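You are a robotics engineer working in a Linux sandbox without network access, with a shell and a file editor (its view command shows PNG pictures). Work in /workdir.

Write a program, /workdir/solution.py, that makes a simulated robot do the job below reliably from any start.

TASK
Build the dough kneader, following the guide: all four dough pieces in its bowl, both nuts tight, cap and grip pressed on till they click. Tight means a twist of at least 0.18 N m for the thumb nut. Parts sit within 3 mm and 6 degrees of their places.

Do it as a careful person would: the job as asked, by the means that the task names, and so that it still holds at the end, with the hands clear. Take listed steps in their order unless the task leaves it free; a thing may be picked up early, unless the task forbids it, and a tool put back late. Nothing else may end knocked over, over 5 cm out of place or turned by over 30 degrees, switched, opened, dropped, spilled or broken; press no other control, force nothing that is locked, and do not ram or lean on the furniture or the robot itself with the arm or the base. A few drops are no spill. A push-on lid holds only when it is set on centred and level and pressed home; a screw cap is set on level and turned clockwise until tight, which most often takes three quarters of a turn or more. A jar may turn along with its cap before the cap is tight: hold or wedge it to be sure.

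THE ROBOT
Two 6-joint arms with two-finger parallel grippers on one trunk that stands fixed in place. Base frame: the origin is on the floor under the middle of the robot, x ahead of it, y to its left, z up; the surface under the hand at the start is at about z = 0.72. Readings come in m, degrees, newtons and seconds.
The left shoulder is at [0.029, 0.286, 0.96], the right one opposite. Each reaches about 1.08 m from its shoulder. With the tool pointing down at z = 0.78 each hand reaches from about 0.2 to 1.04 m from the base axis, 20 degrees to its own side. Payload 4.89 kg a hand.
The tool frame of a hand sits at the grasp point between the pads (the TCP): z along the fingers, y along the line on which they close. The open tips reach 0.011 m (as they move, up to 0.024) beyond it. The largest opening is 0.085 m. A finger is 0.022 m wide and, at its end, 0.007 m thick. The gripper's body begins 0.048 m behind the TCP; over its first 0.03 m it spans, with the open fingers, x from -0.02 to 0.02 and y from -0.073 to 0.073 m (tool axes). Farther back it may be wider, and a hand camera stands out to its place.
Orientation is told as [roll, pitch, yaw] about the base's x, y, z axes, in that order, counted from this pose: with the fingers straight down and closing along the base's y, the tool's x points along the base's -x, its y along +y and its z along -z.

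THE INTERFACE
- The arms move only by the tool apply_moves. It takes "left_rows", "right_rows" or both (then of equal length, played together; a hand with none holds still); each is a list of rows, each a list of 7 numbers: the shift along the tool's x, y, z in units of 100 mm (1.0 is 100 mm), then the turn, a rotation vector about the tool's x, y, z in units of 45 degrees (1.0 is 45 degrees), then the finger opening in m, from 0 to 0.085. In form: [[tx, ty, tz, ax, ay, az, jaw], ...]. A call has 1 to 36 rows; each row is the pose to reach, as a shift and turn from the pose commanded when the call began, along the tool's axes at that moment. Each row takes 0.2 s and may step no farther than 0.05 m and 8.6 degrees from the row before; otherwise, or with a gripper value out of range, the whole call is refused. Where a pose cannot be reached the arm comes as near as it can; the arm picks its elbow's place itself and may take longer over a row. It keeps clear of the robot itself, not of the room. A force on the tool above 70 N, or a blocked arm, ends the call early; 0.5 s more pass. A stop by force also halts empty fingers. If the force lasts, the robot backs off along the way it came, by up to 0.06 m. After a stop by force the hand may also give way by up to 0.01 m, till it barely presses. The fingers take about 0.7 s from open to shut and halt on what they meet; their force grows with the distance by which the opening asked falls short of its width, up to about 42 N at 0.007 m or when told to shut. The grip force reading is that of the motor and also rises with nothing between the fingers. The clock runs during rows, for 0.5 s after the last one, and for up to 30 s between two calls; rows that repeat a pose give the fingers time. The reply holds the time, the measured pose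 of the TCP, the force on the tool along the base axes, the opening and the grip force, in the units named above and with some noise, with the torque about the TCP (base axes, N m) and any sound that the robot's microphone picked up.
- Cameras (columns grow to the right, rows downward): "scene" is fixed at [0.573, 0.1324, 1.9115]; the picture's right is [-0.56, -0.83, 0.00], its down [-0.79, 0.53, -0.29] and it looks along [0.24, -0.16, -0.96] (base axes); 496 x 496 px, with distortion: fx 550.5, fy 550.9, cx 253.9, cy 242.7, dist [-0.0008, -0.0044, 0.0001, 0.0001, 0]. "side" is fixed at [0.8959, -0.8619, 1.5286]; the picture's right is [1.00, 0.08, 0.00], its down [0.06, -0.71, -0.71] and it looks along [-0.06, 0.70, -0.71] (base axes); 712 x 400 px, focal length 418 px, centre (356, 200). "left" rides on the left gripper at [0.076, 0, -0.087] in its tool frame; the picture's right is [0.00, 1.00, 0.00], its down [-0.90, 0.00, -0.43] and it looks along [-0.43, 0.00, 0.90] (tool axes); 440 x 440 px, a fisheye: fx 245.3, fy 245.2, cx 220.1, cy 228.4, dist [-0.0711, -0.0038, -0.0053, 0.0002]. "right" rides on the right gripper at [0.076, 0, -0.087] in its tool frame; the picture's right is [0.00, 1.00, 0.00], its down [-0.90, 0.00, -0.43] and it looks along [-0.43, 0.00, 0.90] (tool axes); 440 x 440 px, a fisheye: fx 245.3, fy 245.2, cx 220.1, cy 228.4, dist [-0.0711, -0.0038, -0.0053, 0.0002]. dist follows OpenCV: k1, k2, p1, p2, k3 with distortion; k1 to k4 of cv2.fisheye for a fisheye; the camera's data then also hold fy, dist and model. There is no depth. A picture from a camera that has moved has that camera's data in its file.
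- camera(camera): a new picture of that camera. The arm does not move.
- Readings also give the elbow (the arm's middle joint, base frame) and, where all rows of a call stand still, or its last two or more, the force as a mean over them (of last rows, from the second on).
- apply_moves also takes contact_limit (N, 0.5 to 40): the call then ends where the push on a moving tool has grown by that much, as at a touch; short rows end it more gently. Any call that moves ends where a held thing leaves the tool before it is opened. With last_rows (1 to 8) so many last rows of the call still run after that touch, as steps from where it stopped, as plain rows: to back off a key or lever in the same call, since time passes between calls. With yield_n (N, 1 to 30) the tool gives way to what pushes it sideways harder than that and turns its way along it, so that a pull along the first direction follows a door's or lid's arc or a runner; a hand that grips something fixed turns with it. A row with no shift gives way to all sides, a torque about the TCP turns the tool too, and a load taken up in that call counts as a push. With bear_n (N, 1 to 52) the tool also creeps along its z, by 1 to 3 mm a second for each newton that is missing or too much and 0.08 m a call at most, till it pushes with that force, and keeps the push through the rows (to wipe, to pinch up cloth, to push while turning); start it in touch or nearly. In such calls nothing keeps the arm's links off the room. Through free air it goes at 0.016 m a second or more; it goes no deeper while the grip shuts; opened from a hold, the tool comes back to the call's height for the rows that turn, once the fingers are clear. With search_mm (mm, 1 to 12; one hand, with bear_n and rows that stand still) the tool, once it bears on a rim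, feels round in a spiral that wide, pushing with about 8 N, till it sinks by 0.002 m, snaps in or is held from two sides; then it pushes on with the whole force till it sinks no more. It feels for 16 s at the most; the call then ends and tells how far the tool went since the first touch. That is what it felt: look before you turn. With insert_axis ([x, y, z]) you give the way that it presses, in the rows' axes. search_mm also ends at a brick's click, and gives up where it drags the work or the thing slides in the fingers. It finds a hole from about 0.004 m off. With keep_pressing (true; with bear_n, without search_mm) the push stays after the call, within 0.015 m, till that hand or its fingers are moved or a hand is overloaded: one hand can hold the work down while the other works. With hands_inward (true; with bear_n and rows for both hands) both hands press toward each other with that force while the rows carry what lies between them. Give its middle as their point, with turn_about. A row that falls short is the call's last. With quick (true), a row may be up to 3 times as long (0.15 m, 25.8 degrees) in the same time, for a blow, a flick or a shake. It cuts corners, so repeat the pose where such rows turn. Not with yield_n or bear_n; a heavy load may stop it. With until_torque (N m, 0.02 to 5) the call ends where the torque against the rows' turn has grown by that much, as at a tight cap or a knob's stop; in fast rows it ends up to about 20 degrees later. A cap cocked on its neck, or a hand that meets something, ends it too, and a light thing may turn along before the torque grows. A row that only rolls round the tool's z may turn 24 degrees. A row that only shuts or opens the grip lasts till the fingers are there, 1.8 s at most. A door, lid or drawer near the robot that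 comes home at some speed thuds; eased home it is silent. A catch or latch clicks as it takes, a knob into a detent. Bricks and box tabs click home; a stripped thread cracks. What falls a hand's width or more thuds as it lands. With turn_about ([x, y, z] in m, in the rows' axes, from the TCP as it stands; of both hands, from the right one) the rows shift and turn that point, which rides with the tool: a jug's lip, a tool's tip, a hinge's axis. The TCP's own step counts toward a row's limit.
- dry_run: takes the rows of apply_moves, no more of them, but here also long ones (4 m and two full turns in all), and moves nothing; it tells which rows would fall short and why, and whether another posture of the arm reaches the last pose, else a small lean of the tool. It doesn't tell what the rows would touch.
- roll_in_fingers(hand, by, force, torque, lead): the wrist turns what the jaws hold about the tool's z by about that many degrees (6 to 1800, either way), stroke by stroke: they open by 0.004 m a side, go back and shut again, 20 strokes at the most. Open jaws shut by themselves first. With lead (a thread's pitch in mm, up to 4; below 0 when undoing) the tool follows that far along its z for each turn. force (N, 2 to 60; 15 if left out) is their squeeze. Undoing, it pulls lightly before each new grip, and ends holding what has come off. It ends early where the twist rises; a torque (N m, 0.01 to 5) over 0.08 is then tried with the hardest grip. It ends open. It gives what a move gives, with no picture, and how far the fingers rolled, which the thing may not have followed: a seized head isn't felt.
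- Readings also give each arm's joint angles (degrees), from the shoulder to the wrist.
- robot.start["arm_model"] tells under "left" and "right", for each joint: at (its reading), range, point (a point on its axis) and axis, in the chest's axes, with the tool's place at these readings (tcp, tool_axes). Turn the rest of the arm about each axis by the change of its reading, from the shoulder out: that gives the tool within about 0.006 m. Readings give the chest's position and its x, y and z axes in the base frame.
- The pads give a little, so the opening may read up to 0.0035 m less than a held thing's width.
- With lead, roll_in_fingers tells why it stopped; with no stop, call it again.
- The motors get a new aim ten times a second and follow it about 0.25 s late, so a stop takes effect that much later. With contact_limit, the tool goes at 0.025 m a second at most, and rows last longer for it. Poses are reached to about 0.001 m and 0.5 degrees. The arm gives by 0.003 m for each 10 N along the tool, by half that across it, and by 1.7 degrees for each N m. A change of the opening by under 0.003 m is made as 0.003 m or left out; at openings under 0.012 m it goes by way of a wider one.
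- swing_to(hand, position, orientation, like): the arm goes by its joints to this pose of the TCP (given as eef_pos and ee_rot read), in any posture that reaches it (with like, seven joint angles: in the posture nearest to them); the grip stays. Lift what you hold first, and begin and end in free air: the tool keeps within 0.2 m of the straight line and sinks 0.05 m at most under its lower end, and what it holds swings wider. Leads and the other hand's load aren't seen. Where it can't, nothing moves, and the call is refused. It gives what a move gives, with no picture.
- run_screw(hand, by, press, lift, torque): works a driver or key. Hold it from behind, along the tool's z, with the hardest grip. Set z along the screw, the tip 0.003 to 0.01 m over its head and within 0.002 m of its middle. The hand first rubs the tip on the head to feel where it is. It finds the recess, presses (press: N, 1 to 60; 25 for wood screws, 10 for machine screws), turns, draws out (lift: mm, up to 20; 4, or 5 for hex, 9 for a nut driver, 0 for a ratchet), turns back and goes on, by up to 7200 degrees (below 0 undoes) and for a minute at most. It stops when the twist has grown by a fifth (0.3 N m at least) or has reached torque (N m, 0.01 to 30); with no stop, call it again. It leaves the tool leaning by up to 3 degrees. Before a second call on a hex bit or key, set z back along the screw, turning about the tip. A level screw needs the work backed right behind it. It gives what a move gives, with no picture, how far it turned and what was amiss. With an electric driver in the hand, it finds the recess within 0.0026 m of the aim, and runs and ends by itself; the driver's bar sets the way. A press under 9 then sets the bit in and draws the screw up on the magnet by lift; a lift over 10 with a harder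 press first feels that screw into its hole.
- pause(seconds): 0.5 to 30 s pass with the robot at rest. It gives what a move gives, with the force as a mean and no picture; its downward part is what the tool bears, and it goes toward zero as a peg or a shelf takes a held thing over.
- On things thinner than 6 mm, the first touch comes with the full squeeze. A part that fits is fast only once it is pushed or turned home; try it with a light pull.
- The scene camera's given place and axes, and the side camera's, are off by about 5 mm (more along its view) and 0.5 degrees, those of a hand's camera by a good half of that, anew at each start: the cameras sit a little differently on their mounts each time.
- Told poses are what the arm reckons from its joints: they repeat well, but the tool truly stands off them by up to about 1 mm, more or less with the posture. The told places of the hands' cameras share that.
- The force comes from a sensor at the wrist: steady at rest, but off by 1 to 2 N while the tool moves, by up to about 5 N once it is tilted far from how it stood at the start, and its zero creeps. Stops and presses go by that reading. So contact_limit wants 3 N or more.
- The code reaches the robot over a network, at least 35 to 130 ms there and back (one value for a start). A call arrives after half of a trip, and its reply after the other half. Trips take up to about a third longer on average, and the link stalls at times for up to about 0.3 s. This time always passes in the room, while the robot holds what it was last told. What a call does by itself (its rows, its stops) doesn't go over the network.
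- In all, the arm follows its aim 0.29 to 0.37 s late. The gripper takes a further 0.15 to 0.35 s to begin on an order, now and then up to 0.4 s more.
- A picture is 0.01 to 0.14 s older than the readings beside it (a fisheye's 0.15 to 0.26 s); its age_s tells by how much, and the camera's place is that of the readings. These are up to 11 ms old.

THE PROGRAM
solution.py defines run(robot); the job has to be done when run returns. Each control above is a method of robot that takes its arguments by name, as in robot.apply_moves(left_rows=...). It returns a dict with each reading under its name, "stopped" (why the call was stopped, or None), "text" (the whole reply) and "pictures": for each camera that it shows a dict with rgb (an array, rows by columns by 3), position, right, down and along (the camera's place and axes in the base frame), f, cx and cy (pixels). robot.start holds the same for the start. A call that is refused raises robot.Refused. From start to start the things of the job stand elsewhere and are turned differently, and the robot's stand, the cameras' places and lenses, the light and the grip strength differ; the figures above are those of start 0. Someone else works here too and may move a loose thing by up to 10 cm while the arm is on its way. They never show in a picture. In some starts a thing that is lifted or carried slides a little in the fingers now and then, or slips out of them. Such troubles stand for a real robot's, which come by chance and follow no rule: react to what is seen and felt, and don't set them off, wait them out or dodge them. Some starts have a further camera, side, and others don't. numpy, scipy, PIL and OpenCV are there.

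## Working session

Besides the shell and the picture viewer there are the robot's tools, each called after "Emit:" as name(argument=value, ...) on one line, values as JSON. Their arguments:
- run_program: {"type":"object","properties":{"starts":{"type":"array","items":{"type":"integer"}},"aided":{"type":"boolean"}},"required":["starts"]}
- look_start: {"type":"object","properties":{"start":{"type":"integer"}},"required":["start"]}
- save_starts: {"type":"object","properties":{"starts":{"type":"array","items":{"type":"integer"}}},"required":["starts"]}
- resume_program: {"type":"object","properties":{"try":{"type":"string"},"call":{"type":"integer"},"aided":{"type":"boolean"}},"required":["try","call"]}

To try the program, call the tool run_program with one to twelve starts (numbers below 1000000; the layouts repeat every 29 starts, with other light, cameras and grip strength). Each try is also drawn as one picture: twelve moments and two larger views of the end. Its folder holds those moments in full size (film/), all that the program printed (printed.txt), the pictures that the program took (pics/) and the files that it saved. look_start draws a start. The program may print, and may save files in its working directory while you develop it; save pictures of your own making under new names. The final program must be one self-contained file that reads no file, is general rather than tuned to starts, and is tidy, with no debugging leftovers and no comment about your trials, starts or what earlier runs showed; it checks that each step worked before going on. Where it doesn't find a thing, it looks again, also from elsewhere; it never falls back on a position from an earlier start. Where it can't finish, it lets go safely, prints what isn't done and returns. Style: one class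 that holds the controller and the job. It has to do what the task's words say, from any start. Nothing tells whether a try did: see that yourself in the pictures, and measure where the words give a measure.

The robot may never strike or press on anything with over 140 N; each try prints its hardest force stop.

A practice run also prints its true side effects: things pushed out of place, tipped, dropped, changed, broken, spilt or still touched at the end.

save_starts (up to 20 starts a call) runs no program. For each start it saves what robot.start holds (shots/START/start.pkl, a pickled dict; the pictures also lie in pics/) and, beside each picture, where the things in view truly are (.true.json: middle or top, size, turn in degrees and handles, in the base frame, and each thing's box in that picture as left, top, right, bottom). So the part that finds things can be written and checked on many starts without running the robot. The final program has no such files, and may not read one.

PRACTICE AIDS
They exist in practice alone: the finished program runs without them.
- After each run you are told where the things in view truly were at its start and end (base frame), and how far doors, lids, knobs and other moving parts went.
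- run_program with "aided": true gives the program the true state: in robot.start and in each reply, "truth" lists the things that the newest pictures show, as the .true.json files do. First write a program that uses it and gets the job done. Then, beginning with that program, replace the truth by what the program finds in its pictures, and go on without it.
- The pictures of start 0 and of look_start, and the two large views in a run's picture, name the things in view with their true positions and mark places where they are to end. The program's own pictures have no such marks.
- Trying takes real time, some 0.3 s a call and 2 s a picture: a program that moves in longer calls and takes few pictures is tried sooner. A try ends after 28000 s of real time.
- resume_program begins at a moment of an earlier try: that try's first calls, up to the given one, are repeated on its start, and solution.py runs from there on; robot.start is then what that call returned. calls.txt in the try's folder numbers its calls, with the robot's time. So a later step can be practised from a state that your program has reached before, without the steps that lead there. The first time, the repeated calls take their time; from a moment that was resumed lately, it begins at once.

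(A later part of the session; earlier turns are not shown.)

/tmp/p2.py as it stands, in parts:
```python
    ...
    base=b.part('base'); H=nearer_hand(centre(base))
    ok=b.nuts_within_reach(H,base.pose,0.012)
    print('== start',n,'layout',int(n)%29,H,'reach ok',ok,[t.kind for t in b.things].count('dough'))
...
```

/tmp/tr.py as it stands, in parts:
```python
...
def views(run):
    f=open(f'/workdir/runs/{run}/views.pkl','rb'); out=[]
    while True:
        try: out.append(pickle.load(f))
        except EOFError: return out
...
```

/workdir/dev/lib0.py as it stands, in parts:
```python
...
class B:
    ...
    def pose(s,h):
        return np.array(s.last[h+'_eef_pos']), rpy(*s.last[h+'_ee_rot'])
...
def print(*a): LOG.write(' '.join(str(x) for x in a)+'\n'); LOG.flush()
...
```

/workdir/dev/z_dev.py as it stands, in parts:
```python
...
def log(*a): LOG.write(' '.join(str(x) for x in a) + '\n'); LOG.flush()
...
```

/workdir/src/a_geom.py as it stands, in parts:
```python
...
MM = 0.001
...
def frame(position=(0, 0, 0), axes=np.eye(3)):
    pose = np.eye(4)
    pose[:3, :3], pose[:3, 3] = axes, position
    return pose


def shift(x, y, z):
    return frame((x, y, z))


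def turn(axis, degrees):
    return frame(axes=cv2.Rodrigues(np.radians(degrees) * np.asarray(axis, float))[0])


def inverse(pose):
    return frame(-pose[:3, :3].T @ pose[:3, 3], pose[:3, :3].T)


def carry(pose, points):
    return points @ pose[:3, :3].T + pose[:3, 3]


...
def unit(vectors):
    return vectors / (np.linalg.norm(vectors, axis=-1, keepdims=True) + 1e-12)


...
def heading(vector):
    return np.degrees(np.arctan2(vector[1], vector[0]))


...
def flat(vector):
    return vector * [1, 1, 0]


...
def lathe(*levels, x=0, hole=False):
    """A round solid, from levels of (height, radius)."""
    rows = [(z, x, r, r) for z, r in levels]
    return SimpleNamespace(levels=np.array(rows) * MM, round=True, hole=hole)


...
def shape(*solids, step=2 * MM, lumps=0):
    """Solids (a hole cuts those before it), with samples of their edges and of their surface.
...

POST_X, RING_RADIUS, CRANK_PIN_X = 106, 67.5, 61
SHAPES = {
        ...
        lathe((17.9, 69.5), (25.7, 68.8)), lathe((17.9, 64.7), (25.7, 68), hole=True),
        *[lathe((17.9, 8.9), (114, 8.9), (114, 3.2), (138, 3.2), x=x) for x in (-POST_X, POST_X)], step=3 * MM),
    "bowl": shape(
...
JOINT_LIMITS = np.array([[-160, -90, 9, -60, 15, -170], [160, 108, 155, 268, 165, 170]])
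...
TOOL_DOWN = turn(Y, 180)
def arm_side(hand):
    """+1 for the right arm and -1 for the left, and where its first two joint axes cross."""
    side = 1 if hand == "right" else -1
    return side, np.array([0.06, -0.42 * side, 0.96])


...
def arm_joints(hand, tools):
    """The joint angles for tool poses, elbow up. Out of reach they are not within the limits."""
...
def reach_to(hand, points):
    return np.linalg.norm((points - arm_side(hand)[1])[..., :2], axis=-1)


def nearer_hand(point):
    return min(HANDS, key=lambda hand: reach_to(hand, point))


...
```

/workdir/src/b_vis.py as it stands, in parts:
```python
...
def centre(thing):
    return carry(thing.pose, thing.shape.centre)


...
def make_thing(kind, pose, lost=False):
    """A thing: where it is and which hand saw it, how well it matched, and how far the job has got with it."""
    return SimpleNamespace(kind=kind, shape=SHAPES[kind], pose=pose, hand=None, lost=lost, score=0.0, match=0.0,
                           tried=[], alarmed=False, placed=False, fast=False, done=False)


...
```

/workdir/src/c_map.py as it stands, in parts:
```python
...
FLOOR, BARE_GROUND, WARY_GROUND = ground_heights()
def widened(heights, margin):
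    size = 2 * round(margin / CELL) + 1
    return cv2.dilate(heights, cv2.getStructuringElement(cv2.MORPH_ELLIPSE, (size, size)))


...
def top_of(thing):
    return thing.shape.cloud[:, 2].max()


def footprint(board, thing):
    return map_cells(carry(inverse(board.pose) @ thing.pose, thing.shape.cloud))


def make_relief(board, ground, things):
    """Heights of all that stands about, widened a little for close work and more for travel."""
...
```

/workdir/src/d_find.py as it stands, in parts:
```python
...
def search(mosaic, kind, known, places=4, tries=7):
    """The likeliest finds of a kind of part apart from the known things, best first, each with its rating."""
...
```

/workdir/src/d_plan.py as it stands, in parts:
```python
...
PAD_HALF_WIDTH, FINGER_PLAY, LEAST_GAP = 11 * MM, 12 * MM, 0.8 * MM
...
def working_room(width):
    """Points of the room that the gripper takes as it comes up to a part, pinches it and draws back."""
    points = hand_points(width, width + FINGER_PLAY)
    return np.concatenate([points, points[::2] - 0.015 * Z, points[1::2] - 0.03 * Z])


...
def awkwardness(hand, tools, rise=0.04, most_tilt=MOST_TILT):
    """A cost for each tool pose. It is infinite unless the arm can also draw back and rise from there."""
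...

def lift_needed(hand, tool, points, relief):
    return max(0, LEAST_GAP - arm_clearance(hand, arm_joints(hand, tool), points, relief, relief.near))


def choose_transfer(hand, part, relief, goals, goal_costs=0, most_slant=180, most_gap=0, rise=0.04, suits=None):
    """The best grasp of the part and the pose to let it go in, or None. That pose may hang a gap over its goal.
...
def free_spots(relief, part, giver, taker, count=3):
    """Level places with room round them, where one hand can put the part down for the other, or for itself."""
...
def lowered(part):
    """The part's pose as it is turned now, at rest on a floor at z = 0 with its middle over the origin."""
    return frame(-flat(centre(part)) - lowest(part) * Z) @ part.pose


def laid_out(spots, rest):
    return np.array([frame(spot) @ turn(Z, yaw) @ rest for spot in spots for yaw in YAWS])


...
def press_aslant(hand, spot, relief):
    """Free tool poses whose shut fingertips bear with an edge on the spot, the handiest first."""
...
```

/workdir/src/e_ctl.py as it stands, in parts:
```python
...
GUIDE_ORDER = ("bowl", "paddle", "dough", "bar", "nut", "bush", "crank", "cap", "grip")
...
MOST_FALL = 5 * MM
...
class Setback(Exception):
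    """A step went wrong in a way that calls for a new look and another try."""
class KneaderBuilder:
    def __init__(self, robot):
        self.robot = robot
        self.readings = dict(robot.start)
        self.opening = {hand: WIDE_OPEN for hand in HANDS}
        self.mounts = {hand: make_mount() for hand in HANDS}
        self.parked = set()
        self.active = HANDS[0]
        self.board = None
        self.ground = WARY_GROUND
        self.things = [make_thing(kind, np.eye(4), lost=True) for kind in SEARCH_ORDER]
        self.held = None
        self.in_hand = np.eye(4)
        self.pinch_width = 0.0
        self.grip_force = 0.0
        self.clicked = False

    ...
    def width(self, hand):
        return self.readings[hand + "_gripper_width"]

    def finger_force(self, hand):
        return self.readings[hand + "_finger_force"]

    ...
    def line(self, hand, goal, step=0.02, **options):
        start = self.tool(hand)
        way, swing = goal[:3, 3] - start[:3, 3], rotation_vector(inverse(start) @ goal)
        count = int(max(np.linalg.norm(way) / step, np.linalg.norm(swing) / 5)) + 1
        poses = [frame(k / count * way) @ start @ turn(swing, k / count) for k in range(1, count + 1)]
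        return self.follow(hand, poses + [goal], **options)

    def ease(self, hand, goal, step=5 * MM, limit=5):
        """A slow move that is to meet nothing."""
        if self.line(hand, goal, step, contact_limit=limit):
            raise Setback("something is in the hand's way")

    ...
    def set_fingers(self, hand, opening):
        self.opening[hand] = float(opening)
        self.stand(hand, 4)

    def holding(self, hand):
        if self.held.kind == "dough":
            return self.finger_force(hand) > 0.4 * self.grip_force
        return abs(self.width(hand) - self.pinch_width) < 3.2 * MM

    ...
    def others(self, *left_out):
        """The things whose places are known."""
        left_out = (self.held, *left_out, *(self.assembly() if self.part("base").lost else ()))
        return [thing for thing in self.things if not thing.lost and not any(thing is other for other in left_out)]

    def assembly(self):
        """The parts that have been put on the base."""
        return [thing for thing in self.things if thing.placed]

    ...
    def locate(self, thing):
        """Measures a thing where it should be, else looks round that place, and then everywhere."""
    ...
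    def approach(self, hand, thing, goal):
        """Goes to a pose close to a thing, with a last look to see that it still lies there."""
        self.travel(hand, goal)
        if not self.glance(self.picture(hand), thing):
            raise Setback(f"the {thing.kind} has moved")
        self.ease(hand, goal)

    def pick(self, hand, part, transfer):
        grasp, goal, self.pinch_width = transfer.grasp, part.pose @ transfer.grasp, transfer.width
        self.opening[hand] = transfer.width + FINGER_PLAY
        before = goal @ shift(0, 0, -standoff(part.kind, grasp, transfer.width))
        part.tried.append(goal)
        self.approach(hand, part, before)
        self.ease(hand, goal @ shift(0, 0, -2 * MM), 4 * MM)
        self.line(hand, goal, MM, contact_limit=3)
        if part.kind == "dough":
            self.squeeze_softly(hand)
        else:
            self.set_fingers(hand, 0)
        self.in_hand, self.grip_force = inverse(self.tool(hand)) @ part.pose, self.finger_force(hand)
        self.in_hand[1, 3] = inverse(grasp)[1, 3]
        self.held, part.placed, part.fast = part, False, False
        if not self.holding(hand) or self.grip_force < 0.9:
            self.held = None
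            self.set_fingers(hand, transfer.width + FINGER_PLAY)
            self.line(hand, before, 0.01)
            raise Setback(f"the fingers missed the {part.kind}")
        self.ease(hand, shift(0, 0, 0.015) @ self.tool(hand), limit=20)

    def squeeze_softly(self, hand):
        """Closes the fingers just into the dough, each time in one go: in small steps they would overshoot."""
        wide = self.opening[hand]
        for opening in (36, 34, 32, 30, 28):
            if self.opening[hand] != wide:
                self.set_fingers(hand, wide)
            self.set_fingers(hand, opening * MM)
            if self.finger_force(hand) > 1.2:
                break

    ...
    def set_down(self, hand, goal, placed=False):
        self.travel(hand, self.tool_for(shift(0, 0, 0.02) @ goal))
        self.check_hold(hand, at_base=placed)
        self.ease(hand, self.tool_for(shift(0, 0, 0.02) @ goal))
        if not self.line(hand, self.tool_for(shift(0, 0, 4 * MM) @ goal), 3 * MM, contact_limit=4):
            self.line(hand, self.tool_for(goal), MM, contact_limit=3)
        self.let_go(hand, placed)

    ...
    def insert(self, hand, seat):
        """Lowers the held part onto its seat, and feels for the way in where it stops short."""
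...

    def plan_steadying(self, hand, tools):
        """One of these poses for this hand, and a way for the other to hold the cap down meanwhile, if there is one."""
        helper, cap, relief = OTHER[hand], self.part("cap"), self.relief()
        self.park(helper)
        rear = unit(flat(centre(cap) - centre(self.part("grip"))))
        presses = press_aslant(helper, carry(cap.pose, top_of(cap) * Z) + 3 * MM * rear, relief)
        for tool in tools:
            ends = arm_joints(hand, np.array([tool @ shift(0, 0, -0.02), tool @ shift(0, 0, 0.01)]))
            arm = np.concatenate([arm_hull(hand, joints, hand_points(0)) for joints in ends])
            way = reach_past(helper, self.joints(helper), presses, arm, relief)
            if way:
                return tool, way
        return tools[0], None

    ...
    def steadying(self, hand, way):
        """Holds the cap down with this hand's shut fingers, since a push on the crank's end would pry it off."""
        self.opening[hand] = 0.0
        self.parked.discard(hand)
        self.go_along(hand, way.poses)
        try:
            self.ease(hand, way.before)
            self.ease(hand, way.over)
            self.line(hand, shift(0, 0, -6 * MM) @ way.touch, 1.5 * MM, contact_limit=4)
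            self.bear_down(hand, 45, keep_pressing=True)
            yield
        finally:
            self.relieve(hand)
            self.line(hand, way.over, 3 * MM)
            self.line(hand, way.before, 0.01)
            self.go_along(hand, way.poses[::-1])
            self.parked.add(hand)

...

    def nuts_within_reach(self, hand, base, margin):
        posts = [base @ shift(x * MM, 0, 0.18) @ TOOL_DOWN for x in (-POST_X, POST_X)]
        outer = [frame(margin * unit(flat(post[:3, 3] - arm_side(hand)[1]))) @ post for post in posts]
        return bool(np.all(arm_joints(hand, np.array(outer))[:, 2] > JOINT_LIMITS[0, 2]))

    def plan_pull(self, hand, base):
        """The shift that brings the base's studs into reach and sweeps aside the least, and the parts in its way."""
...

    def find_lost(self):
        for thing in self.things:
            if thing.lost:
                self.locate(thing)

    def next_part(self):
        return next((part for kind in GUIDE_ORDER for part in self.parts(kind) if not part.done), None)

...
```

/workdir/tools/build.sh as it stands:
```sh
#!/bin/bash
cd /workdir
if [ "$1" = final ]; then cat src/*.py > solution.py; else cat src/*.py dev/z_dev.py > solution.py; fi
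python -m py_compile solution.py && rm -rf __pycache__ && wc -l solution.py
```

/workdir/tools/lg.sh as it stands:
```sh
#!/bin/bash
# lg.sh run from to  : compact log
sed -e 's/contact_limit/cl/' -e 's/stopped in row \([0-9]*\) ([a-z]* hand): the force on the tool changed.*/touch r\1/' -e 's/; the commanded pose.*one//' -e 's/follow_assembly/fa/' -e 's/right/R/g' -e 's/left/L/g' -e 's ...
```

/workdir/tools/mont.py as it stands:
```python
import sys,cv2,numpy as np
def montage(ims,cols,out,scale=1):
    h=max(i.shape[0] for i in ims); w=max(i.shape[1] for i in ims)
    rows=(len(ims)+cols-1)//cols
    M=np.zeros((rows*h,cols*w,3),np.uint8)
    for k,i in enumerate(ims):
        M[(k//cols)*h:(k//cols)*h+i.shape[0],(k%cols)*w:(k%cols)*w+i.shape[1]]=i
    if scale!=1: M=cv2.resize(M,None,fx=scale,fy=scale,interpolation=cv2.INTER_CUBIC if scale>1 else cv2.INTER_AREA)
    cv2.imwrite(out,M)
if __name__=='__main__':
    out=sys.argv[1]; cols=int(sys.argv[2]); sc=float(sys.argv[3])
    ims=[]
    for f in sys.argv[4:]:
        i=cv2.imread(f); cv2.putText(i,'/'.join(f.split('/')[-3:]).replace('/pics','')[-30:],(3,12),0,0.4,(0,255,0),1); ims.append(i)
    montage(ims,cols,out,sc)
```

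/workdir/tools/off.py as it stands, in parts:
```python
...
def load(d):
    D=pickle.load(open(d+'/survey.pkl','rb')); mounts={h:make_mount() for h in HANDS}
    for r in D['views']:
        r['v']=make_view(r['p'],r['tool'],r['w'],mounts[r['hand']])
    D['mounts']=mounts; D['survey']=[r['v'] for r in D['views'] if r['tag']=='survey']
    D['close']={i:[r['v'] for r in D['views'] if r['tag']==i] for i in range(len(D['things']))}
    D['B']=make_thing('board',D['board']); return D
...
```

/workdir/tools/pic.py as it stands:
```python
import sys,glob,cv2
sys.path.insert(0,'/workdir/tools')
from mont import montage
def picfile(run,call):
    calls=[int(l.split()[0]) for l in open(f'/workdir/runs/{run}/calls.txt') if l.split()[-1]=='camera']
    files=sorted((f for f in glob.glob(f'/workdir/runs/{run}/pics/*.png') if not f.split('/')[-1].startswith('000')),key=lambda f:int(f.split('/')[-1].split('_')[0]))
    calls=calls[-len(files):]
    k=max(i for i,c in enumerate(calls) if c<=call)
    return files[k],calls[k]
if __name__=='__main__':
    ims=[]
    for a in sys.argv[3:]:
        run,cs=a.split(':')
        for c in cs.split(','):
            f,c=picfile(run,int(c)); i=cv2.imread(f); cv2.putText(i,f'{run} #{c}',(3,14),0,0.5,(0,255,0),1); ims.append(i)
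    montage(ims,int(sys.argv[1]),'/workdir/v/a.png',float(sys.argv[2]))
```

```bash
cd /workdir && for r in 013_start11 014_start11 014_start26 014_start5; do echo $r; tools/lg.sh $r "> pull_base" "== advance" | grep -E "bear_n|TRUTH moved (base|board)|inspect|pull_base" | cut -c1-230; done
```

```text
013_start11
  > pull_base R base
     TRUTH moved base [-14.0 -1.0 0.0] to [808.0 -51.0 798.0] -90.0 0
  inspect R base  True 0.56 at [806.8 -50.4 797.9] lean 0.7 yaw 90 | minus truth [-1.2 0.6 -0.1] tilt 0 yaw -90.0
014_start11
  > pull_base R base
     TRUTH moved base [-22.0 0.0 0.0] to [800.0 -50.0 798.0] -90.0 0
   # 82 206s R=11 bear_n=8 [745.5 -50.1 778.3] [0.0, -1.6, 0.1] F [20.9, 0.2, 10.8] w 0.0 f 23.3  
  inspect R base  True 0.59 at [799.1 -49.7 797.9] lean 0.5 yaw 90 | minus truth [-0.9 0.3 -0.1] tilt 0 yaw -90.0
014_start26
  > pull_base R base
     TRUTH moved base [-26.0 -15.0 0.0] to [846.0 -115.0 798.0] -90.0 0
   # 61 162s R=16 bear_n=8 [783.9 -151.1 781.4] [-0.2, -1.0, 30.0] F [4.0, 2.4, 8.3] w 0.0 f 31.8  
  inspect R base  False 0.58 at [829.5 -125.0 798.5] lean 0.3 yaw 90 | minus truth [-16.5 -10.0 0.5] tilt 0 yaw -90.0
  inspect R base  True 0.58 at [846.4 -114.9 798.2] lean 0.3 yaw 90 | minus truth [0.4 0.1 0.2] tilt 0 yaw -90.0
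014_start5
  > pull_base R base
     TRUTH moved base [-4.0 -1.0 0.0] to [811.0 -123.0 798.0] -176.0 0
   # 62 165s R=13 bear_n=8 [729.6 -137.8 777.0] [-0.4, 15.3, 9.4] F [10.2, 0.4, 0.8] w 0.0 f 29.3  
  inspect R base  False 0.54 at [775.2 -129.0 797.0] lean 0.5 yaw 4 | minus truth [-35.8 -6.0 -1.0] tilt 0 yaw -176.0
  inspect R base  True 0.52 at [808.2 -123.8 796.8] lean 0.3 yaw 4 | minus truth [-2.8 -0.8 -1.2] tilt 0 yaw -176.0
  > pull_base R base
     TRUTH moved base [-5.0 0.0 0.0] to [806.0 -123.0 798.0] -176.0 0
   # 88 226s R=13 bear_n=8 [725.9 -123.9 778.2] [-0.1, 15.0, 0.2] F [10.6, 0.1, -0.8] w 0.0 f 29.5  
  inspect R base  False 0.52 at [772.3 -123.8 796.8] lean 0.3 yaw 4 | minus truth [-33.7 -0.8 -1.2] tilt 0 yaw -176.0
  inspect R base  True 0.51 at [803.9 -124.1 796.4] lean 0.3 yaw 4 | minus truth [-2.1 -1.1 -1.6] tilt 0 yaw -176.0
  > pull_base R base
  inspect R base  True 0.54 at [803.5 -123.4 796.6] lean 0.2 yaw 4 | minus truth [-2.5 -0.4 -1.4] tilt 0 yaw -176.0
  > pull_base R base
     TRUTH moved base [-4.0 0.0 0.0] to [802.0 -123.0 798.0] -176.0 0
   # 122 306s R=12 bear_n=8 [723.1 -123.6 778.7] [-0.5, 15.9, 0.1] F [0.5, 0.3, -1.0] w 0.0 f 22.1  
  inspect R base  False 0.54 at [769.3 -123.4 796.6] lean 0.2 yaw 4 | minus truth [-32.7 -0.4 -1.4] tilt 0 yaw -176.0
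  inspect R base  True 0.51 at [800.0 -123.4 796.6] lean 0.2 yaw 4 | minus truth [-2.0 -0.4 -1.4] tilt 0 yaw -176.0
  > pull_base R base
     TRUTH moved base [-4.0 -1.0 0.0] to [798.0 -124.0 798.0] -176.0 0
   # 148 367s R=11 bear_n=8 [728.1 -136.6 781.4] [0.1, 14.7, 10.0] F [6.8, 1.0, 6.6] w 0.0 f 26.4  
  inspect R base  False 0.51 at [773.7 -128.1 796.6] lean 0.2 yaw 4 | minus truth [-24.3 -4.1 -1.4] tilt 0 yaw -176.0
  inspect R base  True 0.51 at [796.0 -124.4 797.0] lean 0.1 yaw 4 | minus truth [-2.0 -0.4 -1.0] tilt 0 yaw -176.0
  > pull_base R base
     TRUTH moved base [-21.0 3.0 0.0] to [777.0 -121.0 798.0] -176.0 0
   # 174 428s R=11 bear_n=8 [721.6 -111.6 777.9] [0.1, -1.7, -9.7] F [22.7, -2.4, 12.1] w 0.0 f 28.6  
  inspect R base  True 0.52 at [774.2 -121.1 796.6] lean 0.2 yaw 4 | minus truth [-2.8 -0.1 -1.4] tilt 0 yaw -176.0
```

```bash
cd /workdir && python tools/pic.py 3 1 019_start55:52,54,56,58,73,88 && ls v/a.png
```

```text
v/a.png
```

View /workdir/v/a.png

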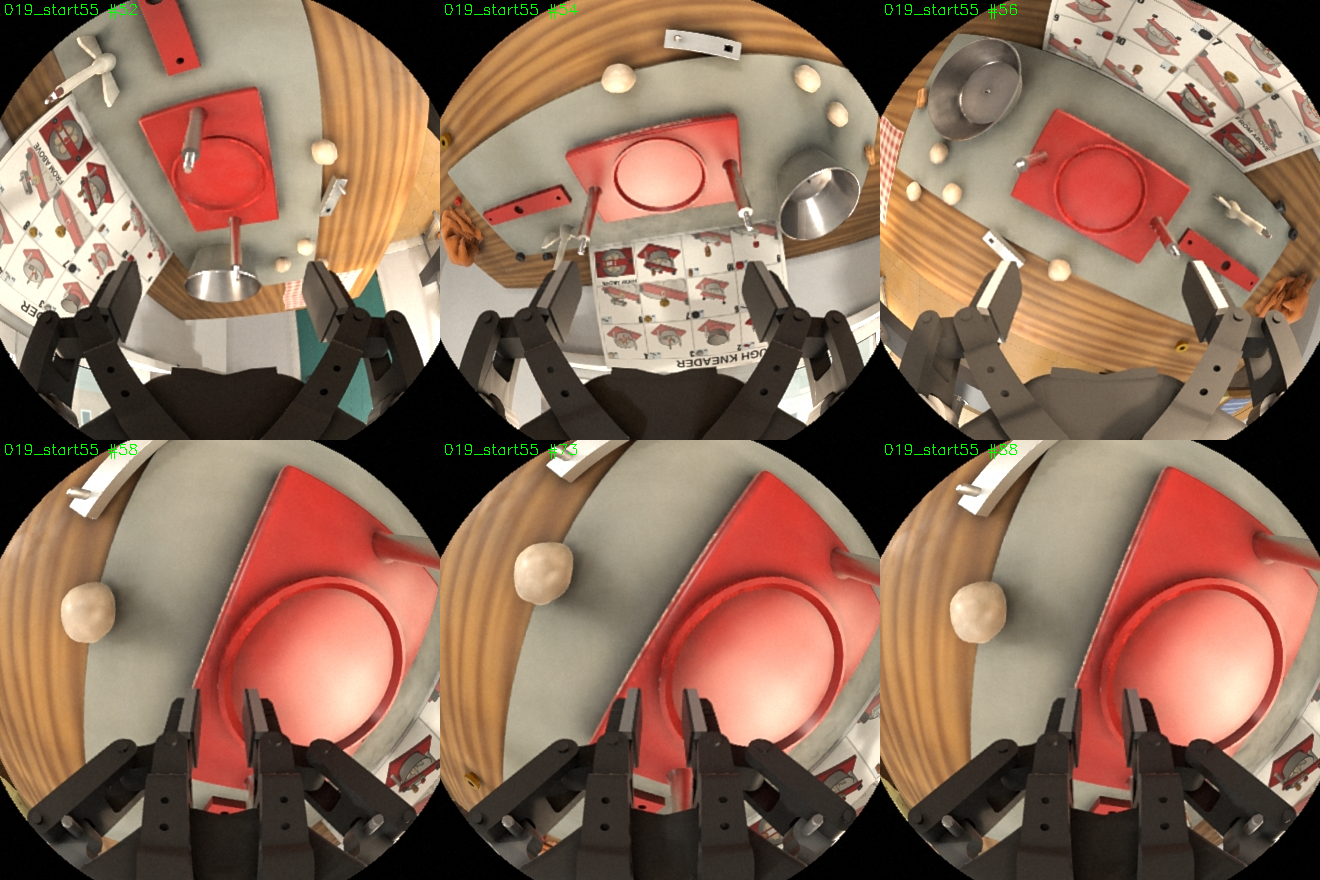

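```bash
cd /workdir && python - <<'E'
p='src/e_ctl.py'; s=open(p).read()
a=s.index("    def nuts_within_reach("); b=s.index("    def find_lost(")
new='''    def plan_pull(self, hand, base, near, far):
        """The shift of the base's far post that brings its stud into reach and sweeps aside the least."""
        pulls = []
        for way in (turn(Z, yaw)[:3, 0] for yaw in range(0, 360, 10)):
            for length in np.arange(0.01, 0.12, 0.005):
                if stud_within_reach(hand, far + length * way, 0.028):
                    swing = heading(far + length * way - near) - heading(far - near)
                    swept = [make_thing("base", frame(far + share * length * way) @ turn(Z, share * angle) @ frame(-far) @ base.pose)
                             for share in (0.4, 0.8, 1.1) for angle in (0, (swing + 180) % 360 - 180)]
                    taken = widened(make_relief(self.board, FLOOR, swept).exact - FLOOR, 0.012) > 0
                    in_way = [thing for thing in self.others(base) if taken[footprint(self.board, thing)].any()]
                    cost = length + 2 * sum(thing.shape.radius for thing in in_way)
                    pulls.append(SimpleNamespace(post=far, way=length * way, swept=swept, in_way=in_way, cost=cost))
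                    break
        if not pulls:
            raise Setback("the base is out of reach")
        return min(pulls, key=lambda pull: pull.cost)

    def pull_base(self, hand, base, pull):
        """Pinches a post near its foot, takes the weight off it and draws the base along by it."""
        opening = self.opening[hand] = 0.04
        room, relief, rest = working_room(opening - FINGER_PLAY), self.relief(), self.relief(base)
        tools = np.array([frame(pull.post + 0.05 * Z) @ turn(Z, way) @ turn(Y, 45) @ turn(Z, yaw) @ TOOL_DOWN @ shift(0, 0, -7 * MM)
                          for way in YAWS for yaw in (0, 180)])
        lifts = np.array([max(lift_needed(hand, tool, room, relief), lift_needed(hand, frame(pull.way) @ tool, room, rest))
                          for tool in tools])
        costs = awkwardness(hand, tools) + np.where(lifts > 0.04, np.inf, lifts / (5 * MM))
        if np.isinf(costs.min()):
            raise Setback("there is no way to take hold of the base")
        tool = shift(0, 0, lifts[costs.argmin()]) @ tools[costs.argmin()]
        self.approach(hand, base, tool @ shift(0, 0, -0.05))
        self.ease(hand, tool, 4 * MM)
        self.set_fingers(hand, 0)
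        if abs(self.width(hand) - 2 * POST_RADIUS * MM) < 3.2 * MM:
            self.line(hand, frame(3 * MM * Z) @ tool, MM, contact_limit=20)
            self.line(hand, frame(3 * MM * Z + pull.way) @ tool, 3 * MM, contact_limit=25)
            self.line(hand, shift(0, 0, tool[2, 3] - self.tool(hand)[2, 3]) @ self.tool(hand), MM)
        self.set_fingers(hand, opening)
        self.line(hand, self.tool(hand) @ shift(0, 0, -0.05), 0.007)
        base.pose, base.lost = frame(pull.way / 2) @ base.pose, True

    def set_up_base(self):
        """Works toward a base whose studs an upright hand can reach. Tells whether it can."""
        base = self.part("base")
        self.locate(base)
        hand = base.hand
        near, far = sorted(carry(base.pose, np.outer((-POST_X, POST_X), MM * X)), key=lambda post: reach_to(hand, post))
        base.done = bool(self.assembly()) or stud_within_reach(hand, far, 0.012)
        if base.done:
            return True
        self.find_lost()
        pull = self.plan_pull(hand, base, near, far)
        for part in pull.in_way:
            self.locate(part)
            relief, crowded = self.relief(part), make_relief(self.board, self.ground, self.others(part) + pull.swept)
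            goals = laid_out(free_spots(crowded, part, part.hand, hand), lowered(part))
            transfer = choose_transfer(part.hand, part, relief, goals, most_gap=MOST_FALL)
            if not transfer:
                raise Setback(f"the {part.kind} lies in the way of the base")
            self.pick(part.hand, part, transfer)
            self.set_down(part.hand, transfer.goal)
        self.pull_base(hand, base, pull)
        return False

'''
s=s[:a]+new+s[b:]
open(p,'w').write(s)
p='src/a_geom.py'; s=open(p).read()
s=s.replace("POST_X, RING_RADIUS, CRANK_PIN_X = 106, 67.5, 61","POST_X, POST_RADIUS, CRANK_PIN_X = 106, 8.9, 61")
s=s.replace("*[lathe((17.9, 8.9), (114, 8.9), (114, 3.2), (138, 3.2), x=x) for x in (-POST_X, POST_X)], step=3 * MM),",
 "*[lathe((17.9, POST_RADIUS), (114, POST_RADIUS), (114, 3.2), (138, 3.2), x=x) for x in (-POST_X, POST_X)],\n        step=3 * MM),")
open(p,'w').write(s)
p='src/d_plan.py'; s=open(p).read()
s=s.replace('''def lift_needed(''','''def stud_within_reach(hand, post, margin):
    """Whether an upright tool can work over the post that has its foot here, and farther out by the margin."""
    tool = frame(post + 0.18 * Z + margin * unit(flat(post - arm_side(hand)[1]))) @ TOOL_DOWN
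    return bool(arm_joints(hand, tool)[2] > JOINT_LIMITS[0, 2])


def lift_needed(''',1)
open(p,'w').write(s)
s=open('/tmp/p2.py').read()
a=s.index("    ok=b.nuts"); b=s.index("    for kind in GUIDE_ORDER")
s=s[:a]+'''    print('== start',n,'layout',int(n)%29,H)
    for it in range(4):
        near,far=sorted(carry(base.pose,np.outer((-POST_X,POST_X),MM*X)),key=lambda p:reach_to(H,p))
        if stud_within_reach(H,far,0.012): break
        t0=time.time(); pull=b.plan_pull(H,base,near,far); print('   pull',pull.way.round(3),[t.kind for t in pull.in_way],round(time.time()-t0,1))
        for part in pull.in_way:
            hand=nearer_hand(centre(part)); crowded=make_relief(b.board,b.ground,b.others(part)+pull.swept)
            tr=choose_transfer(hand,part,b.relief(part),laid_out(free_spots(crowded,part,hand,H),lowered(part)),most_gap=MOST_FALL)
            print('    moved',tr and tr.goal[:3,3].round(3)); part.pose=tr.goal
        class Stop(Exception): pass
        def appr(hand,thing,goal): t=goal@shift(0,0,.05); print('    tool',t[:3,3].round(3),'lean to',round(heading(-t[:3,2])),'cam up' if t[2,0]>0 else 'cam down',arm_joints(hand,t).round()); raise Stop
        b.approach=appr
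        try: b.pull_base(H,base,pull)
        except Stop: pass
        sw=heading(far+pull.way-near)-heading(far-near); base.pose=frame(far+pull.way)@turn(Z,sw)@frame(-far)@base.pose
    if len(sys.argv)>2: continue
'''+s[b:]
open('/tmp/p2.py','w').write(s)
E
tools/build.sh; OMP_NUM_THREADS=1 python /tmp/p2.py 34,38,40,53,55 only; ls /tmp/cal2_*
```

```text
1985 solution.py
== start 34 layout 5 right
   pull [-0.039 -0.007  0.   ] [] 0.3
    tool [ 0.917 -0.119  0.786] lean to -120 cam down [  1.  63.  65. 156.  53. -49.]
== start 38 layout 9 right
   pull [-0.066 -0.024  0.   ] ['dough', 'crank'] 0.3
    moved [ 0.575 -0.141  0.72 ]
    moved [ 0.606 -0.329  0.72 ]
/tmp/cal2_29.pkl
/tmp/cal2_30.pkl
/tmp/cal2_31.pkl
/tmp/cal2_34.pkl
/tmp/cal2_36.pkl
/tmp/cal2_38.pkl
/tmp/cal2_40.pkl
/tmp/cal2_43.pkl
/tmp/cal2_44.pkl
/tmp/cal2_52.pkl
/tmp/cal2_53.pkl
/tmp/cal2_55.pklTraceback (most recent call last):
  File "/tmp/p2.py", line 23, in <module>
    try: b.pull_base(H,base,pull)
         ~~~~~~~~~~~^^^^^^^^^^^^^
  File "/tmp/fullsrc6332.py", line 1715, in pull_base
    raise Setback("there is no way to take hold of the base")
fullsrc6332.Setback: there is no way to take hold of the base
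```

```bash
cd /workdir && cat > /tmp/p3.py <<'E'
import sys; sys.path.insert(0,'/workdir/tools')
from full import *
class R: start={}
bp,m,T=pickle.load(open(f'/tmp/cal2_38.pkl','rb'))
b=KneaderBuilder(R); b.board=make_thing('board',bp); b.things=[make_thing(k,p) for k,p in T]
for t in b.things: print(t.kind,centre(t).round(3),round(heading(t.pose[:3,0])))
base=b.part('base'); hand='right'
near,far=sorted(carry(base.pose,np.outer((-POST_X,POST_X),MM*X)),key=lambda p:reach_to(hand,p)); print(near,far,bp[:3,3])
room,relief=working_room(0.028),b.relief()
for way in YAWS:
    out=[]
    for tilt in (30,45):
      for yaw in (0,180):
        tool=frame(far+0.05*Z)@turn(Z,way)@turn(Y,tilt)@turn(Z,yaw)@TOOL_DOWN@shift(0,0,-.007)
        a=awkwardness(hand,tool[None])[0]
        out.append((round(a,1),round(lift_needed(hand,tool,room,relief)*1000) if np.isfinite(a) else None))
    if any(o[1] is not None for o in out): print(way,[(float(a),l) for a,l in out])
E
OMP_NUM_THREADS=1 python /tmp/p3.py
```

```text
base [ 0.873 -0.05   0.799] 90
bowl [0.917 0.211 0.771] 0
paddle [ 0.968 -0.274  0.798] 90
dough [0.697 0.214 0.743] 0
dough [0.697 0.337 0.742] 1
dough [0.78  0.178 0.747] 0
dough [ 0.698 -0.014  0.743] 0
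bar [ 0.873 -0.34   0.736] 90
bush [ 0.708 -0.536  0.732] 0
crank [ 0.756 -0.172  0.747] -97
nut [ 1.017 -0.431  0.739] 1
nut [ 1.011 -0.484  0.739] -2
cap [ 0.729 -0.411  0.737] 3
grip [0.933 0.435 0.732] -128
[ 0.87235323 -0.15576967  0.72989461] [0.87175922 0.05622929 0.72959879] [ 0.87317371 -0.05050671  0.72      ]
135 [(2.8, 85), (2.6, 85), (4.1, 81), (3.9, 81)]
150 [(2.0, 85), (1.5, 85), (3.8, 81), (3.3, 81)]
165 [(2.1, 85), (1.5, 85), (4.0, 81), (3.3, 81)]
180 [(2.3, 85), (1.5, 85), (4.1, 84), (3.3, 84)]
195 [(inf, None), (1.4, 85), (inf, None), (3.2, 83)]
210 [(inf, None), (1.4, 85), (inf, None), (3.2, 84)]
225 [(2.3, 85), (1.5, 85), (4.1, 81), (3.3, 81)]
240 [(2.1, 80), (1.5, 80), (4.0, 84), (3.3, 84)]
255 [(2.0, 77), (1.5, 77), (3.8, 81), (3.3, 81)]
270 [(1.8, 85), (1.6, 85), (3.6, 84), (3.4, 84)]
285 [(2.5, 85), (2.5, 85), (3.7, 81), (3.8, 81)]
```

```bash
cd /workdir && sed -i 's/opening = self.opening\[hand\] = 0.04$/opening = self.opening[hand] = 0.046/; s/stud_within_reach(hand, far + length \* way, 0.028)/stud_within_reach(hand, far + length * way, 0.022)/' src/e_ctl.py && tools/build.sh; OMP_NUM_THREADS=1 python /tmp/p2.py 34,38,40,53,55 only
```

```text
1985 solution.py
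== start 34 layout 5 right
   pull [-0.035  0.     0.   ] [] 0.3
    tool [ 0.915 -0.117  0.786] lean to -150 cam down [  7.  61.  73. 177.  74. -17.]
== start 38 layout 9 right
   pull [-0.061 -0.022  0.   ] ['dough', 'crank'] 0.3
    moved [ 0.575 -0.163  0.72 ]
    moved [ 0.606 -0.343  0.72 ]
    tool [0.867 0.055 0.785] lean to -165 cam down [ 24.  66.  64. 174.  96.   6.]
== start 40 layout 11 right
   pull [-0.019 -0.007  0.   ] ['dough'] 0.3
    moved [ 0.561 -0.442  0.72 ]
    tool [0.818 0.053 0.784] lean to -150 cam down [ 22.  60.  76. 181.  84.  -6.]
== start 53 layout 24 right
   pull [-0.013 -0.015  0.   ] ['crank'] 0.4
    moved [ 0.495 -0.096  0.72 ]
    tool [0.817 0.053 0.784] lean to -150 cam down [ 22.  60.  76. 181.  84.  -6.]
== start 55 layout 26 right
   pull [-0.03  -0.018  0.   ] [] 0.3
    tool [0.865 0.004 0.784] lean to -165 cam down [ 20.  63.  71. 179.  94.   4.]
```

```bash
cd /workdir && tools/lg.sh 019_start36 "" "" > /tmp/l36.txt; grep -n "SETBACK" /tmp/l36.txt; n=$(grep -n "SETBACK" /tmp/l36.txt | head -1 | cut -d: -f1); sed -n "$((n-14)),$((n+16))p" /tmp/l36.txt | cut -c1-170
```

```text
204:  SETBACK the part slipped out of the fingers
   # 198 461s L=5 cl=5 [643.7 103.1 786.8] [0.2, 0.0, -16.4] F [0.1, -0.1, 0.6] w 50.3 f 0.1  
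   # 199 463s L=9 cl=5 [644.3 103.2 754.8] [-0.2, 0.4, -15.9] F [0.0, -0.5, 0.3] w 50.3 f 0.2  
   # 200 465s L=3 cl=3 [644.5 104.2 753.6] [-0.1, -0.3, -15.9] F [-0.1, -0.5, -0.1] w 50.3 f 0.0  
   # 201 467s L=4 [644.2 104.1 753.3] [-0.1, -0.4, -16.4] F [0.1, -0.7, -0.1] w 36.9 f 1.0 STOP stopped in row 4 (L hand): the held thing L the tool 
   # 202 469s L=4 [644.2 104.1 753.4] [-0.1, -0.4, -16.4] F [0.0, -0.9, 0.1] w 50.3 f 0.0  
   # 203 470s L=4 [644.0 104.0 753.3] [-0.1, -0.5, -16.4] F [0.1, -0.8, 0.5] w 35.9 f 5.8 STOP stopped in row 4 (L hand): the held thing L the tool 
   # 204 472s L=5 cl=20 [643.7 104.2 767.7] [-0.1, -0.5, -16.4] F [-0.3, -0.2, -0.9] w 35.2 f 2.4  
  > set_down L
  > check_hold L
   # 206 camera
  > glance base
     fit glance base match 0.58 score 1087 moved [0.2 -0.1 0.0] rot [-0.  -0.  -0.2]
     held at [830.8 -136.3 927.8] lean 19.8 yaw -95 | minus truth [0.8 -0.3 -1.2] tilt 46 yaw 15.0
   # 207 482s L=22 cl=5 [831.0 -132.3 841.0] [10.5, -17.9, -111.0] F [0.3, 0.5, 0.6] w 35.2 f 2.3  
  SETBACK the part slipped out of the fingers
== advance dough call 207 t 482 cpu 61 pics 70
  > locate dough
   high views till # 218
  > find_on_seat dough
  > count_dough R dough
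   views till # 224
  > fa R
     fit fa base match 0.57 score 2363 moved [-1.8 -1.4 -0.4] rot [-0.   0.1 -0.1]
     fit fa paddle match 0.36 score 167 moved [-0.1 -0.5 -0.0] rot [ 0.   0.1 -0.9]
  in_place dough True  fast False
== advance dough call 224 t 516 cpu 64 pics 77
  > locate dough
   views till # 231
  inspect L dough  True 0.62 at [599.4 2.0 735.5] lean 0.0 yaw -0 | minus truth [1.4 1.0 -0.5] tilt 0 yaw -172.0
  > pick L dough
   # 233 camera
```

```bash
cd /workdir && cat > /tmp/dq.py <<'E'
import re,sys
for r in sys.argv[1:]:
    on=False; out=[]
    for l in open(f'/workdir/runs/{r}/log.txt'):
        if '> pick' in l and 'dough' in l: on=True; out=[]
        elif on and ('> let_go' in l or 'SETBACK' in l): on=False; print(r,' '.join(out), 'SETBACK' if 'SETBACK' in l else '')
        elif on:
            m=re.search(r' w ([\d.]+) f ([\d.]+)',l)
            if m and float(m[1])<48: out.append(f'{m[1]}/{m[2]}'+('!' if 'left the tool' in l else ''))
            elif m and out: out.append('|')
E
python /tmp/dq.py 019_start36 019_start55
```

```text
019_start36 36.5/2.1 36.5/2.2 36.5/1.8 36.5/2.2 36.5/2.0 
019_start36 36.9/2.0 36.9/1.7 36.9/1.7 36.9/1.7 36.9/1.8 
019_start36 36.9/1.0! | 35.9/5.8! 35.2/2.4 35.2/2.3 SETBACK
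019_start36 37.2/1.3 36.9/1.6 36.9/1.6 36.9/1.2 36.9/1.7 
019_start36 35.9/2.4 35.9/3.0 35.9/2.5 35.9/2.6 35.9/2.7 
019_start55 36.3/1.8 36.3/2.2 36.3/1.8 36.3/2.1 36.3/1.7 36.3/2.0 
019_start55 36.7/1.7 36.7/1.8 36.7/1.8 36.7/1.9 36.7/1.8 36.7/1.6 
019_start55 36.3/2.6 36.3/2.7 36.3/2.1 36.3/2.5 36.3/2.4 36.3/2.1 
019_start55 36.3/2.3 36.3/1.9 36.3/1.8 36.3/2.1 36.3/1.6 36.3/1.8 
019_start55 36.7/1.9 36.7/1.2 36.7/1.6 36.7/1.9 36.7/1.7 36.7/1.8 
```

```bash
cd /workdir && python - <<'E'
p='src/e_ctl.py'; s=open(p).read()
s=s.replace("return self.finger_force(hand) > 0.4 * self.grip_force","return self.finger_force(hand) > 0.55")
s=s.replace("""        self.in_hand, self.grip_force = inverse(self.tool(hand)) @ part.pose, self.finger_force(hand)
""","""        self.in_hand = inverse(self.tool(hand)) @ part.pose
""")
s=s.replace("if not self.holding(hand) or self.grip_force < 0.9:","if not self.holding(hand):")
s=s.replace("        self.grip_force = 0.0\n","")
s=s.replace("for opening in (36, 34, 32, 30, 28):","for opening in (36, 35, 33.5, 32, 30):")
s=s.replace("if self.finger_force(hand) > 1.2:","if self.finger_force(hand) > 0.95:")
open(p,'w').write(s)
E
grep -n "grip_force" src/*.py dev/z_dev.py
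cat > tools/endt.py <<'E'
"""endt.py RUN...: the last truth of each part in the base's frame (aided runs)."""
import sys,pickle,numpy as np
for r in sys.argv[1:]:
    f=open(f'/workdir/runs/{r}/views.pkl','rb'); V=[]
    while True:
        try: V.append(pickle.load(f))
        except EOFError: break
    v=V[-1]; B=[p for k,p,*_ in v['things'] if k=='base'][0]
    T=[t for t in v['truth'] or []]
    b=[t for t in T if t['name']=='kneader base'][0]
    print(r,'base tilt',b['tilt'],'seen z axis',B[:3,2].round(3))
    for t in T:
        if t['name'] in('kneader bowl','dough paddle','cross bar','brass bush','crank arm','thumb nut','red cap','wooden grip'):
            print('  ',t['name'],((np.array(t['centre'])-b['centre'])@B[:3,:3]*1000).round(1),'tilt',t['tilt'])
E
python tools/endt.py 019_start36 019_start55
```

```text
019_start36 base tilt 0 seen z axis [0.006 0.    1.   ]
   kneader bowl [-0.9 -0.1 -9. ] tilt 0
   dough paddle [ 0.9  0.1 23. ] tilt 2
   cross bar [ 0.7  0.1 51. ] tilt 0
   brass bush [ 1.7  0.2 56. ] tilt 0
   crank arm [32.5  1.2 85.2] tilt 3
   thumb nut [105.1   0.4  66.6] tilt 0
   thumb nut [-107.     0.4   65.4] tilt 0
   red cap [ 3.4  0.3 91. ] tilt 2
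   wooden grip [ 64.6   1.4 102.4] tilt 3
019_start55 base tilt 0 seen z axis [-0.     0.002  1.   ]
   kneader bowl [ 1. -0. -9.] tilt 0
   dough paddle [-0. -0. 23.] tilt 1
   cross bar [ 0.9  1.  51. ] tilt 0
   brass bush [-0.1 -0.  56. ] tilt 0
   crank arm [-31.1   0.4  84.9] tilt 2
   thumb nut [105.9  -0.4  66.2] tilt 0
   thumb nut [-106.1   -0.6   65.8] tilt 0
   red cap [-1.1 -0.  91. ] tilt 1
   wooden grip [-62.2   0.8 102.9] tilt 2
```

```bash
cd /workdir && cat > /tmp/tr2.py <<'E'
import sys,pickle,numpy as np
r=sys.argv[1]; first=int(sys.argv[2])
f=open(f'/workdir/runs/{r}/views.pkl','rb'); V=[]
while True:
    try: V.append(pickle.load(f))
    except EOFError: break
N={'kneader base':'base','kneader bowl':'bowl','dough paddle':'pad','cross bar':'bar','brass bush':'bush','crank arm':'crank','red cap':'cap','wooden grip':'grip'}
last={}
for v in V:
    if v['n']<first: continue
    T={N[t['name']]:t for t in v['truth'] or [] if t['name'] in N}
    if 'base' in T: b=np.array(T['base']['centre'])
    out=[]
    for k,t in T.items():
        d=((np.array(t['centre'])-b)*1000).round().astype(int).tolist()
        if abs(d[0])+abs(d[1])<90 and last.get(k)!=(d,t['tilt']): last[k]=(d,t['tilt']); out.append(f"{k}{d}t{t['tilt']}")
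    if out: print(v['n'],' '.join(out))
E
python /tmp/tr2.py 019_start36 300; grep -E "bear_n=45" -A4 /tmp/l36.txt | cut -c1-150
```

```text
300 base[0, 0, 0]t0 bowl[-1, 0, -9]t0 pad[-1, -1, 23]t0 bar[1, 0, 51]t0
442 bush[0, 1, 116]t0
446 pad[-1, 0, 23]t1 bush[0, 0, 61]t0
451 pad[1, 0, 23]t1 bush[2, 0, 56]t0
505 crank[30, -2, 125]t0
509 pad[1, 0, 23]t2 bush[2, 0, 57]t2 crank[32, -2, 99]t2
514 pad[0, 0, 23]t1 bush[0, 0, 56]t0 crank[31, -4, 83]t7
534 cap[2, 0, 115]t0
543 pad[0, 1, 23]t1 bush[0, 1, 56]t0 crank[31, -2, 85]t2 cap[1, 1, 91]t1
608 grip[61, -4, 139]t0
615 pad[0, 0, 23]t1 bush[1, 1, 56]t0 crank[32, -1, 85]t3 cap[2, 1, 91]t2 grip[63, -4, 103]t3
640 pad[1, 0, 23]t2 bush[2, 0, 56]t0 crank[33, -2, 85]t3 cap[4, 0, 91]t2 grip[65, -5, 102]t3
   # 628 1742s L=12 bear_n=45 keep_pressing=True [784.1 -152.0 913.9] [1.2, -67.8, -46.3] F [-3.2, 1.7, 45.7] w 0.0 f 22.8  
   # 629 1744s R=11 cl=4 [862.8 -168.5 946.3] [-0.2, 0.3, 9.6] F [0.2, 0.9, 1.0] w 0.0 f 26.0 STOP touch r10
   # 630 1748s R=12 bear_n=16 [862.5 -168.8 943.2] [-0.1, -0.2, 9.6] F [0.0, 0.9, 16.6] w 0.0 f 22.6  
   # 631 1751s R=12 bear_n=21 [863.9 -169.0 943.1] [0.0, -0.2, 9.1] F [3.9, 1.2, 21.5] w 0.0 f 23.5  heard: snap
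   # 632 1753s R=7 [862.6 -168.8 944.3] [0.0, 0.2, 9.1] F [2.3, 0.2, 5.9] w 0.0 f 23.1  
```

```bash
cd /workdir && python - <<'E'
p='src/e_ctl.py'; s=open(p).read()
s=s.replace('''        rear = unit(flat(centre(cap) - centre(self.part("grip"))))
        presses = press_aslant(helper, carry(cap.pose, top_of(cap) * Z) + 3 * MM * rear, relief)
''','''        presses = press_aslant(helper, carry(cap.pose, top_of(cap) * Z) + 3 * MM * self.behind_crank(), relief)
''')
s=s.replace('''    def plan_steadying(self''','''    def behind_crank(self):
        return unit(flat(-self.part("crank").pose[:3, 0]))

    def plan_steadying(self''')
s=s.replace('''        """Holds the cap down with this hand's shut fingers, since a push on the crank's end would pry it off."""
''','''        """Holds the cap down with this hand's shut fingers, since a push on the crank's end would pry it off.

        That push also leans the shaft over as far as its play allows, so it is drawn upright afterwards.
        """
''')
s=s.replace('''            yield
        finally:''','''            yield
            self.line(hand, frame(2 * MM * self.behind_crank()) @ self.tool(hand), 0.5 * MM)
        finally:''')
open(p,'w').write(s)
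E
tools/build.sh; OMP_NUM_THREADS=1 python /tmp/p2.py 34 | tail -1
```

```text
1990 solution.py
   steady [ 0.777 -0.125  0.89 ] crank 5 worker [12. 51. 44. 95. 90.  7.] ('tilt75', -30, array([ 28.,  58.,  83., 216.,  88.,  -0.]), 'cam down') 0.3
```

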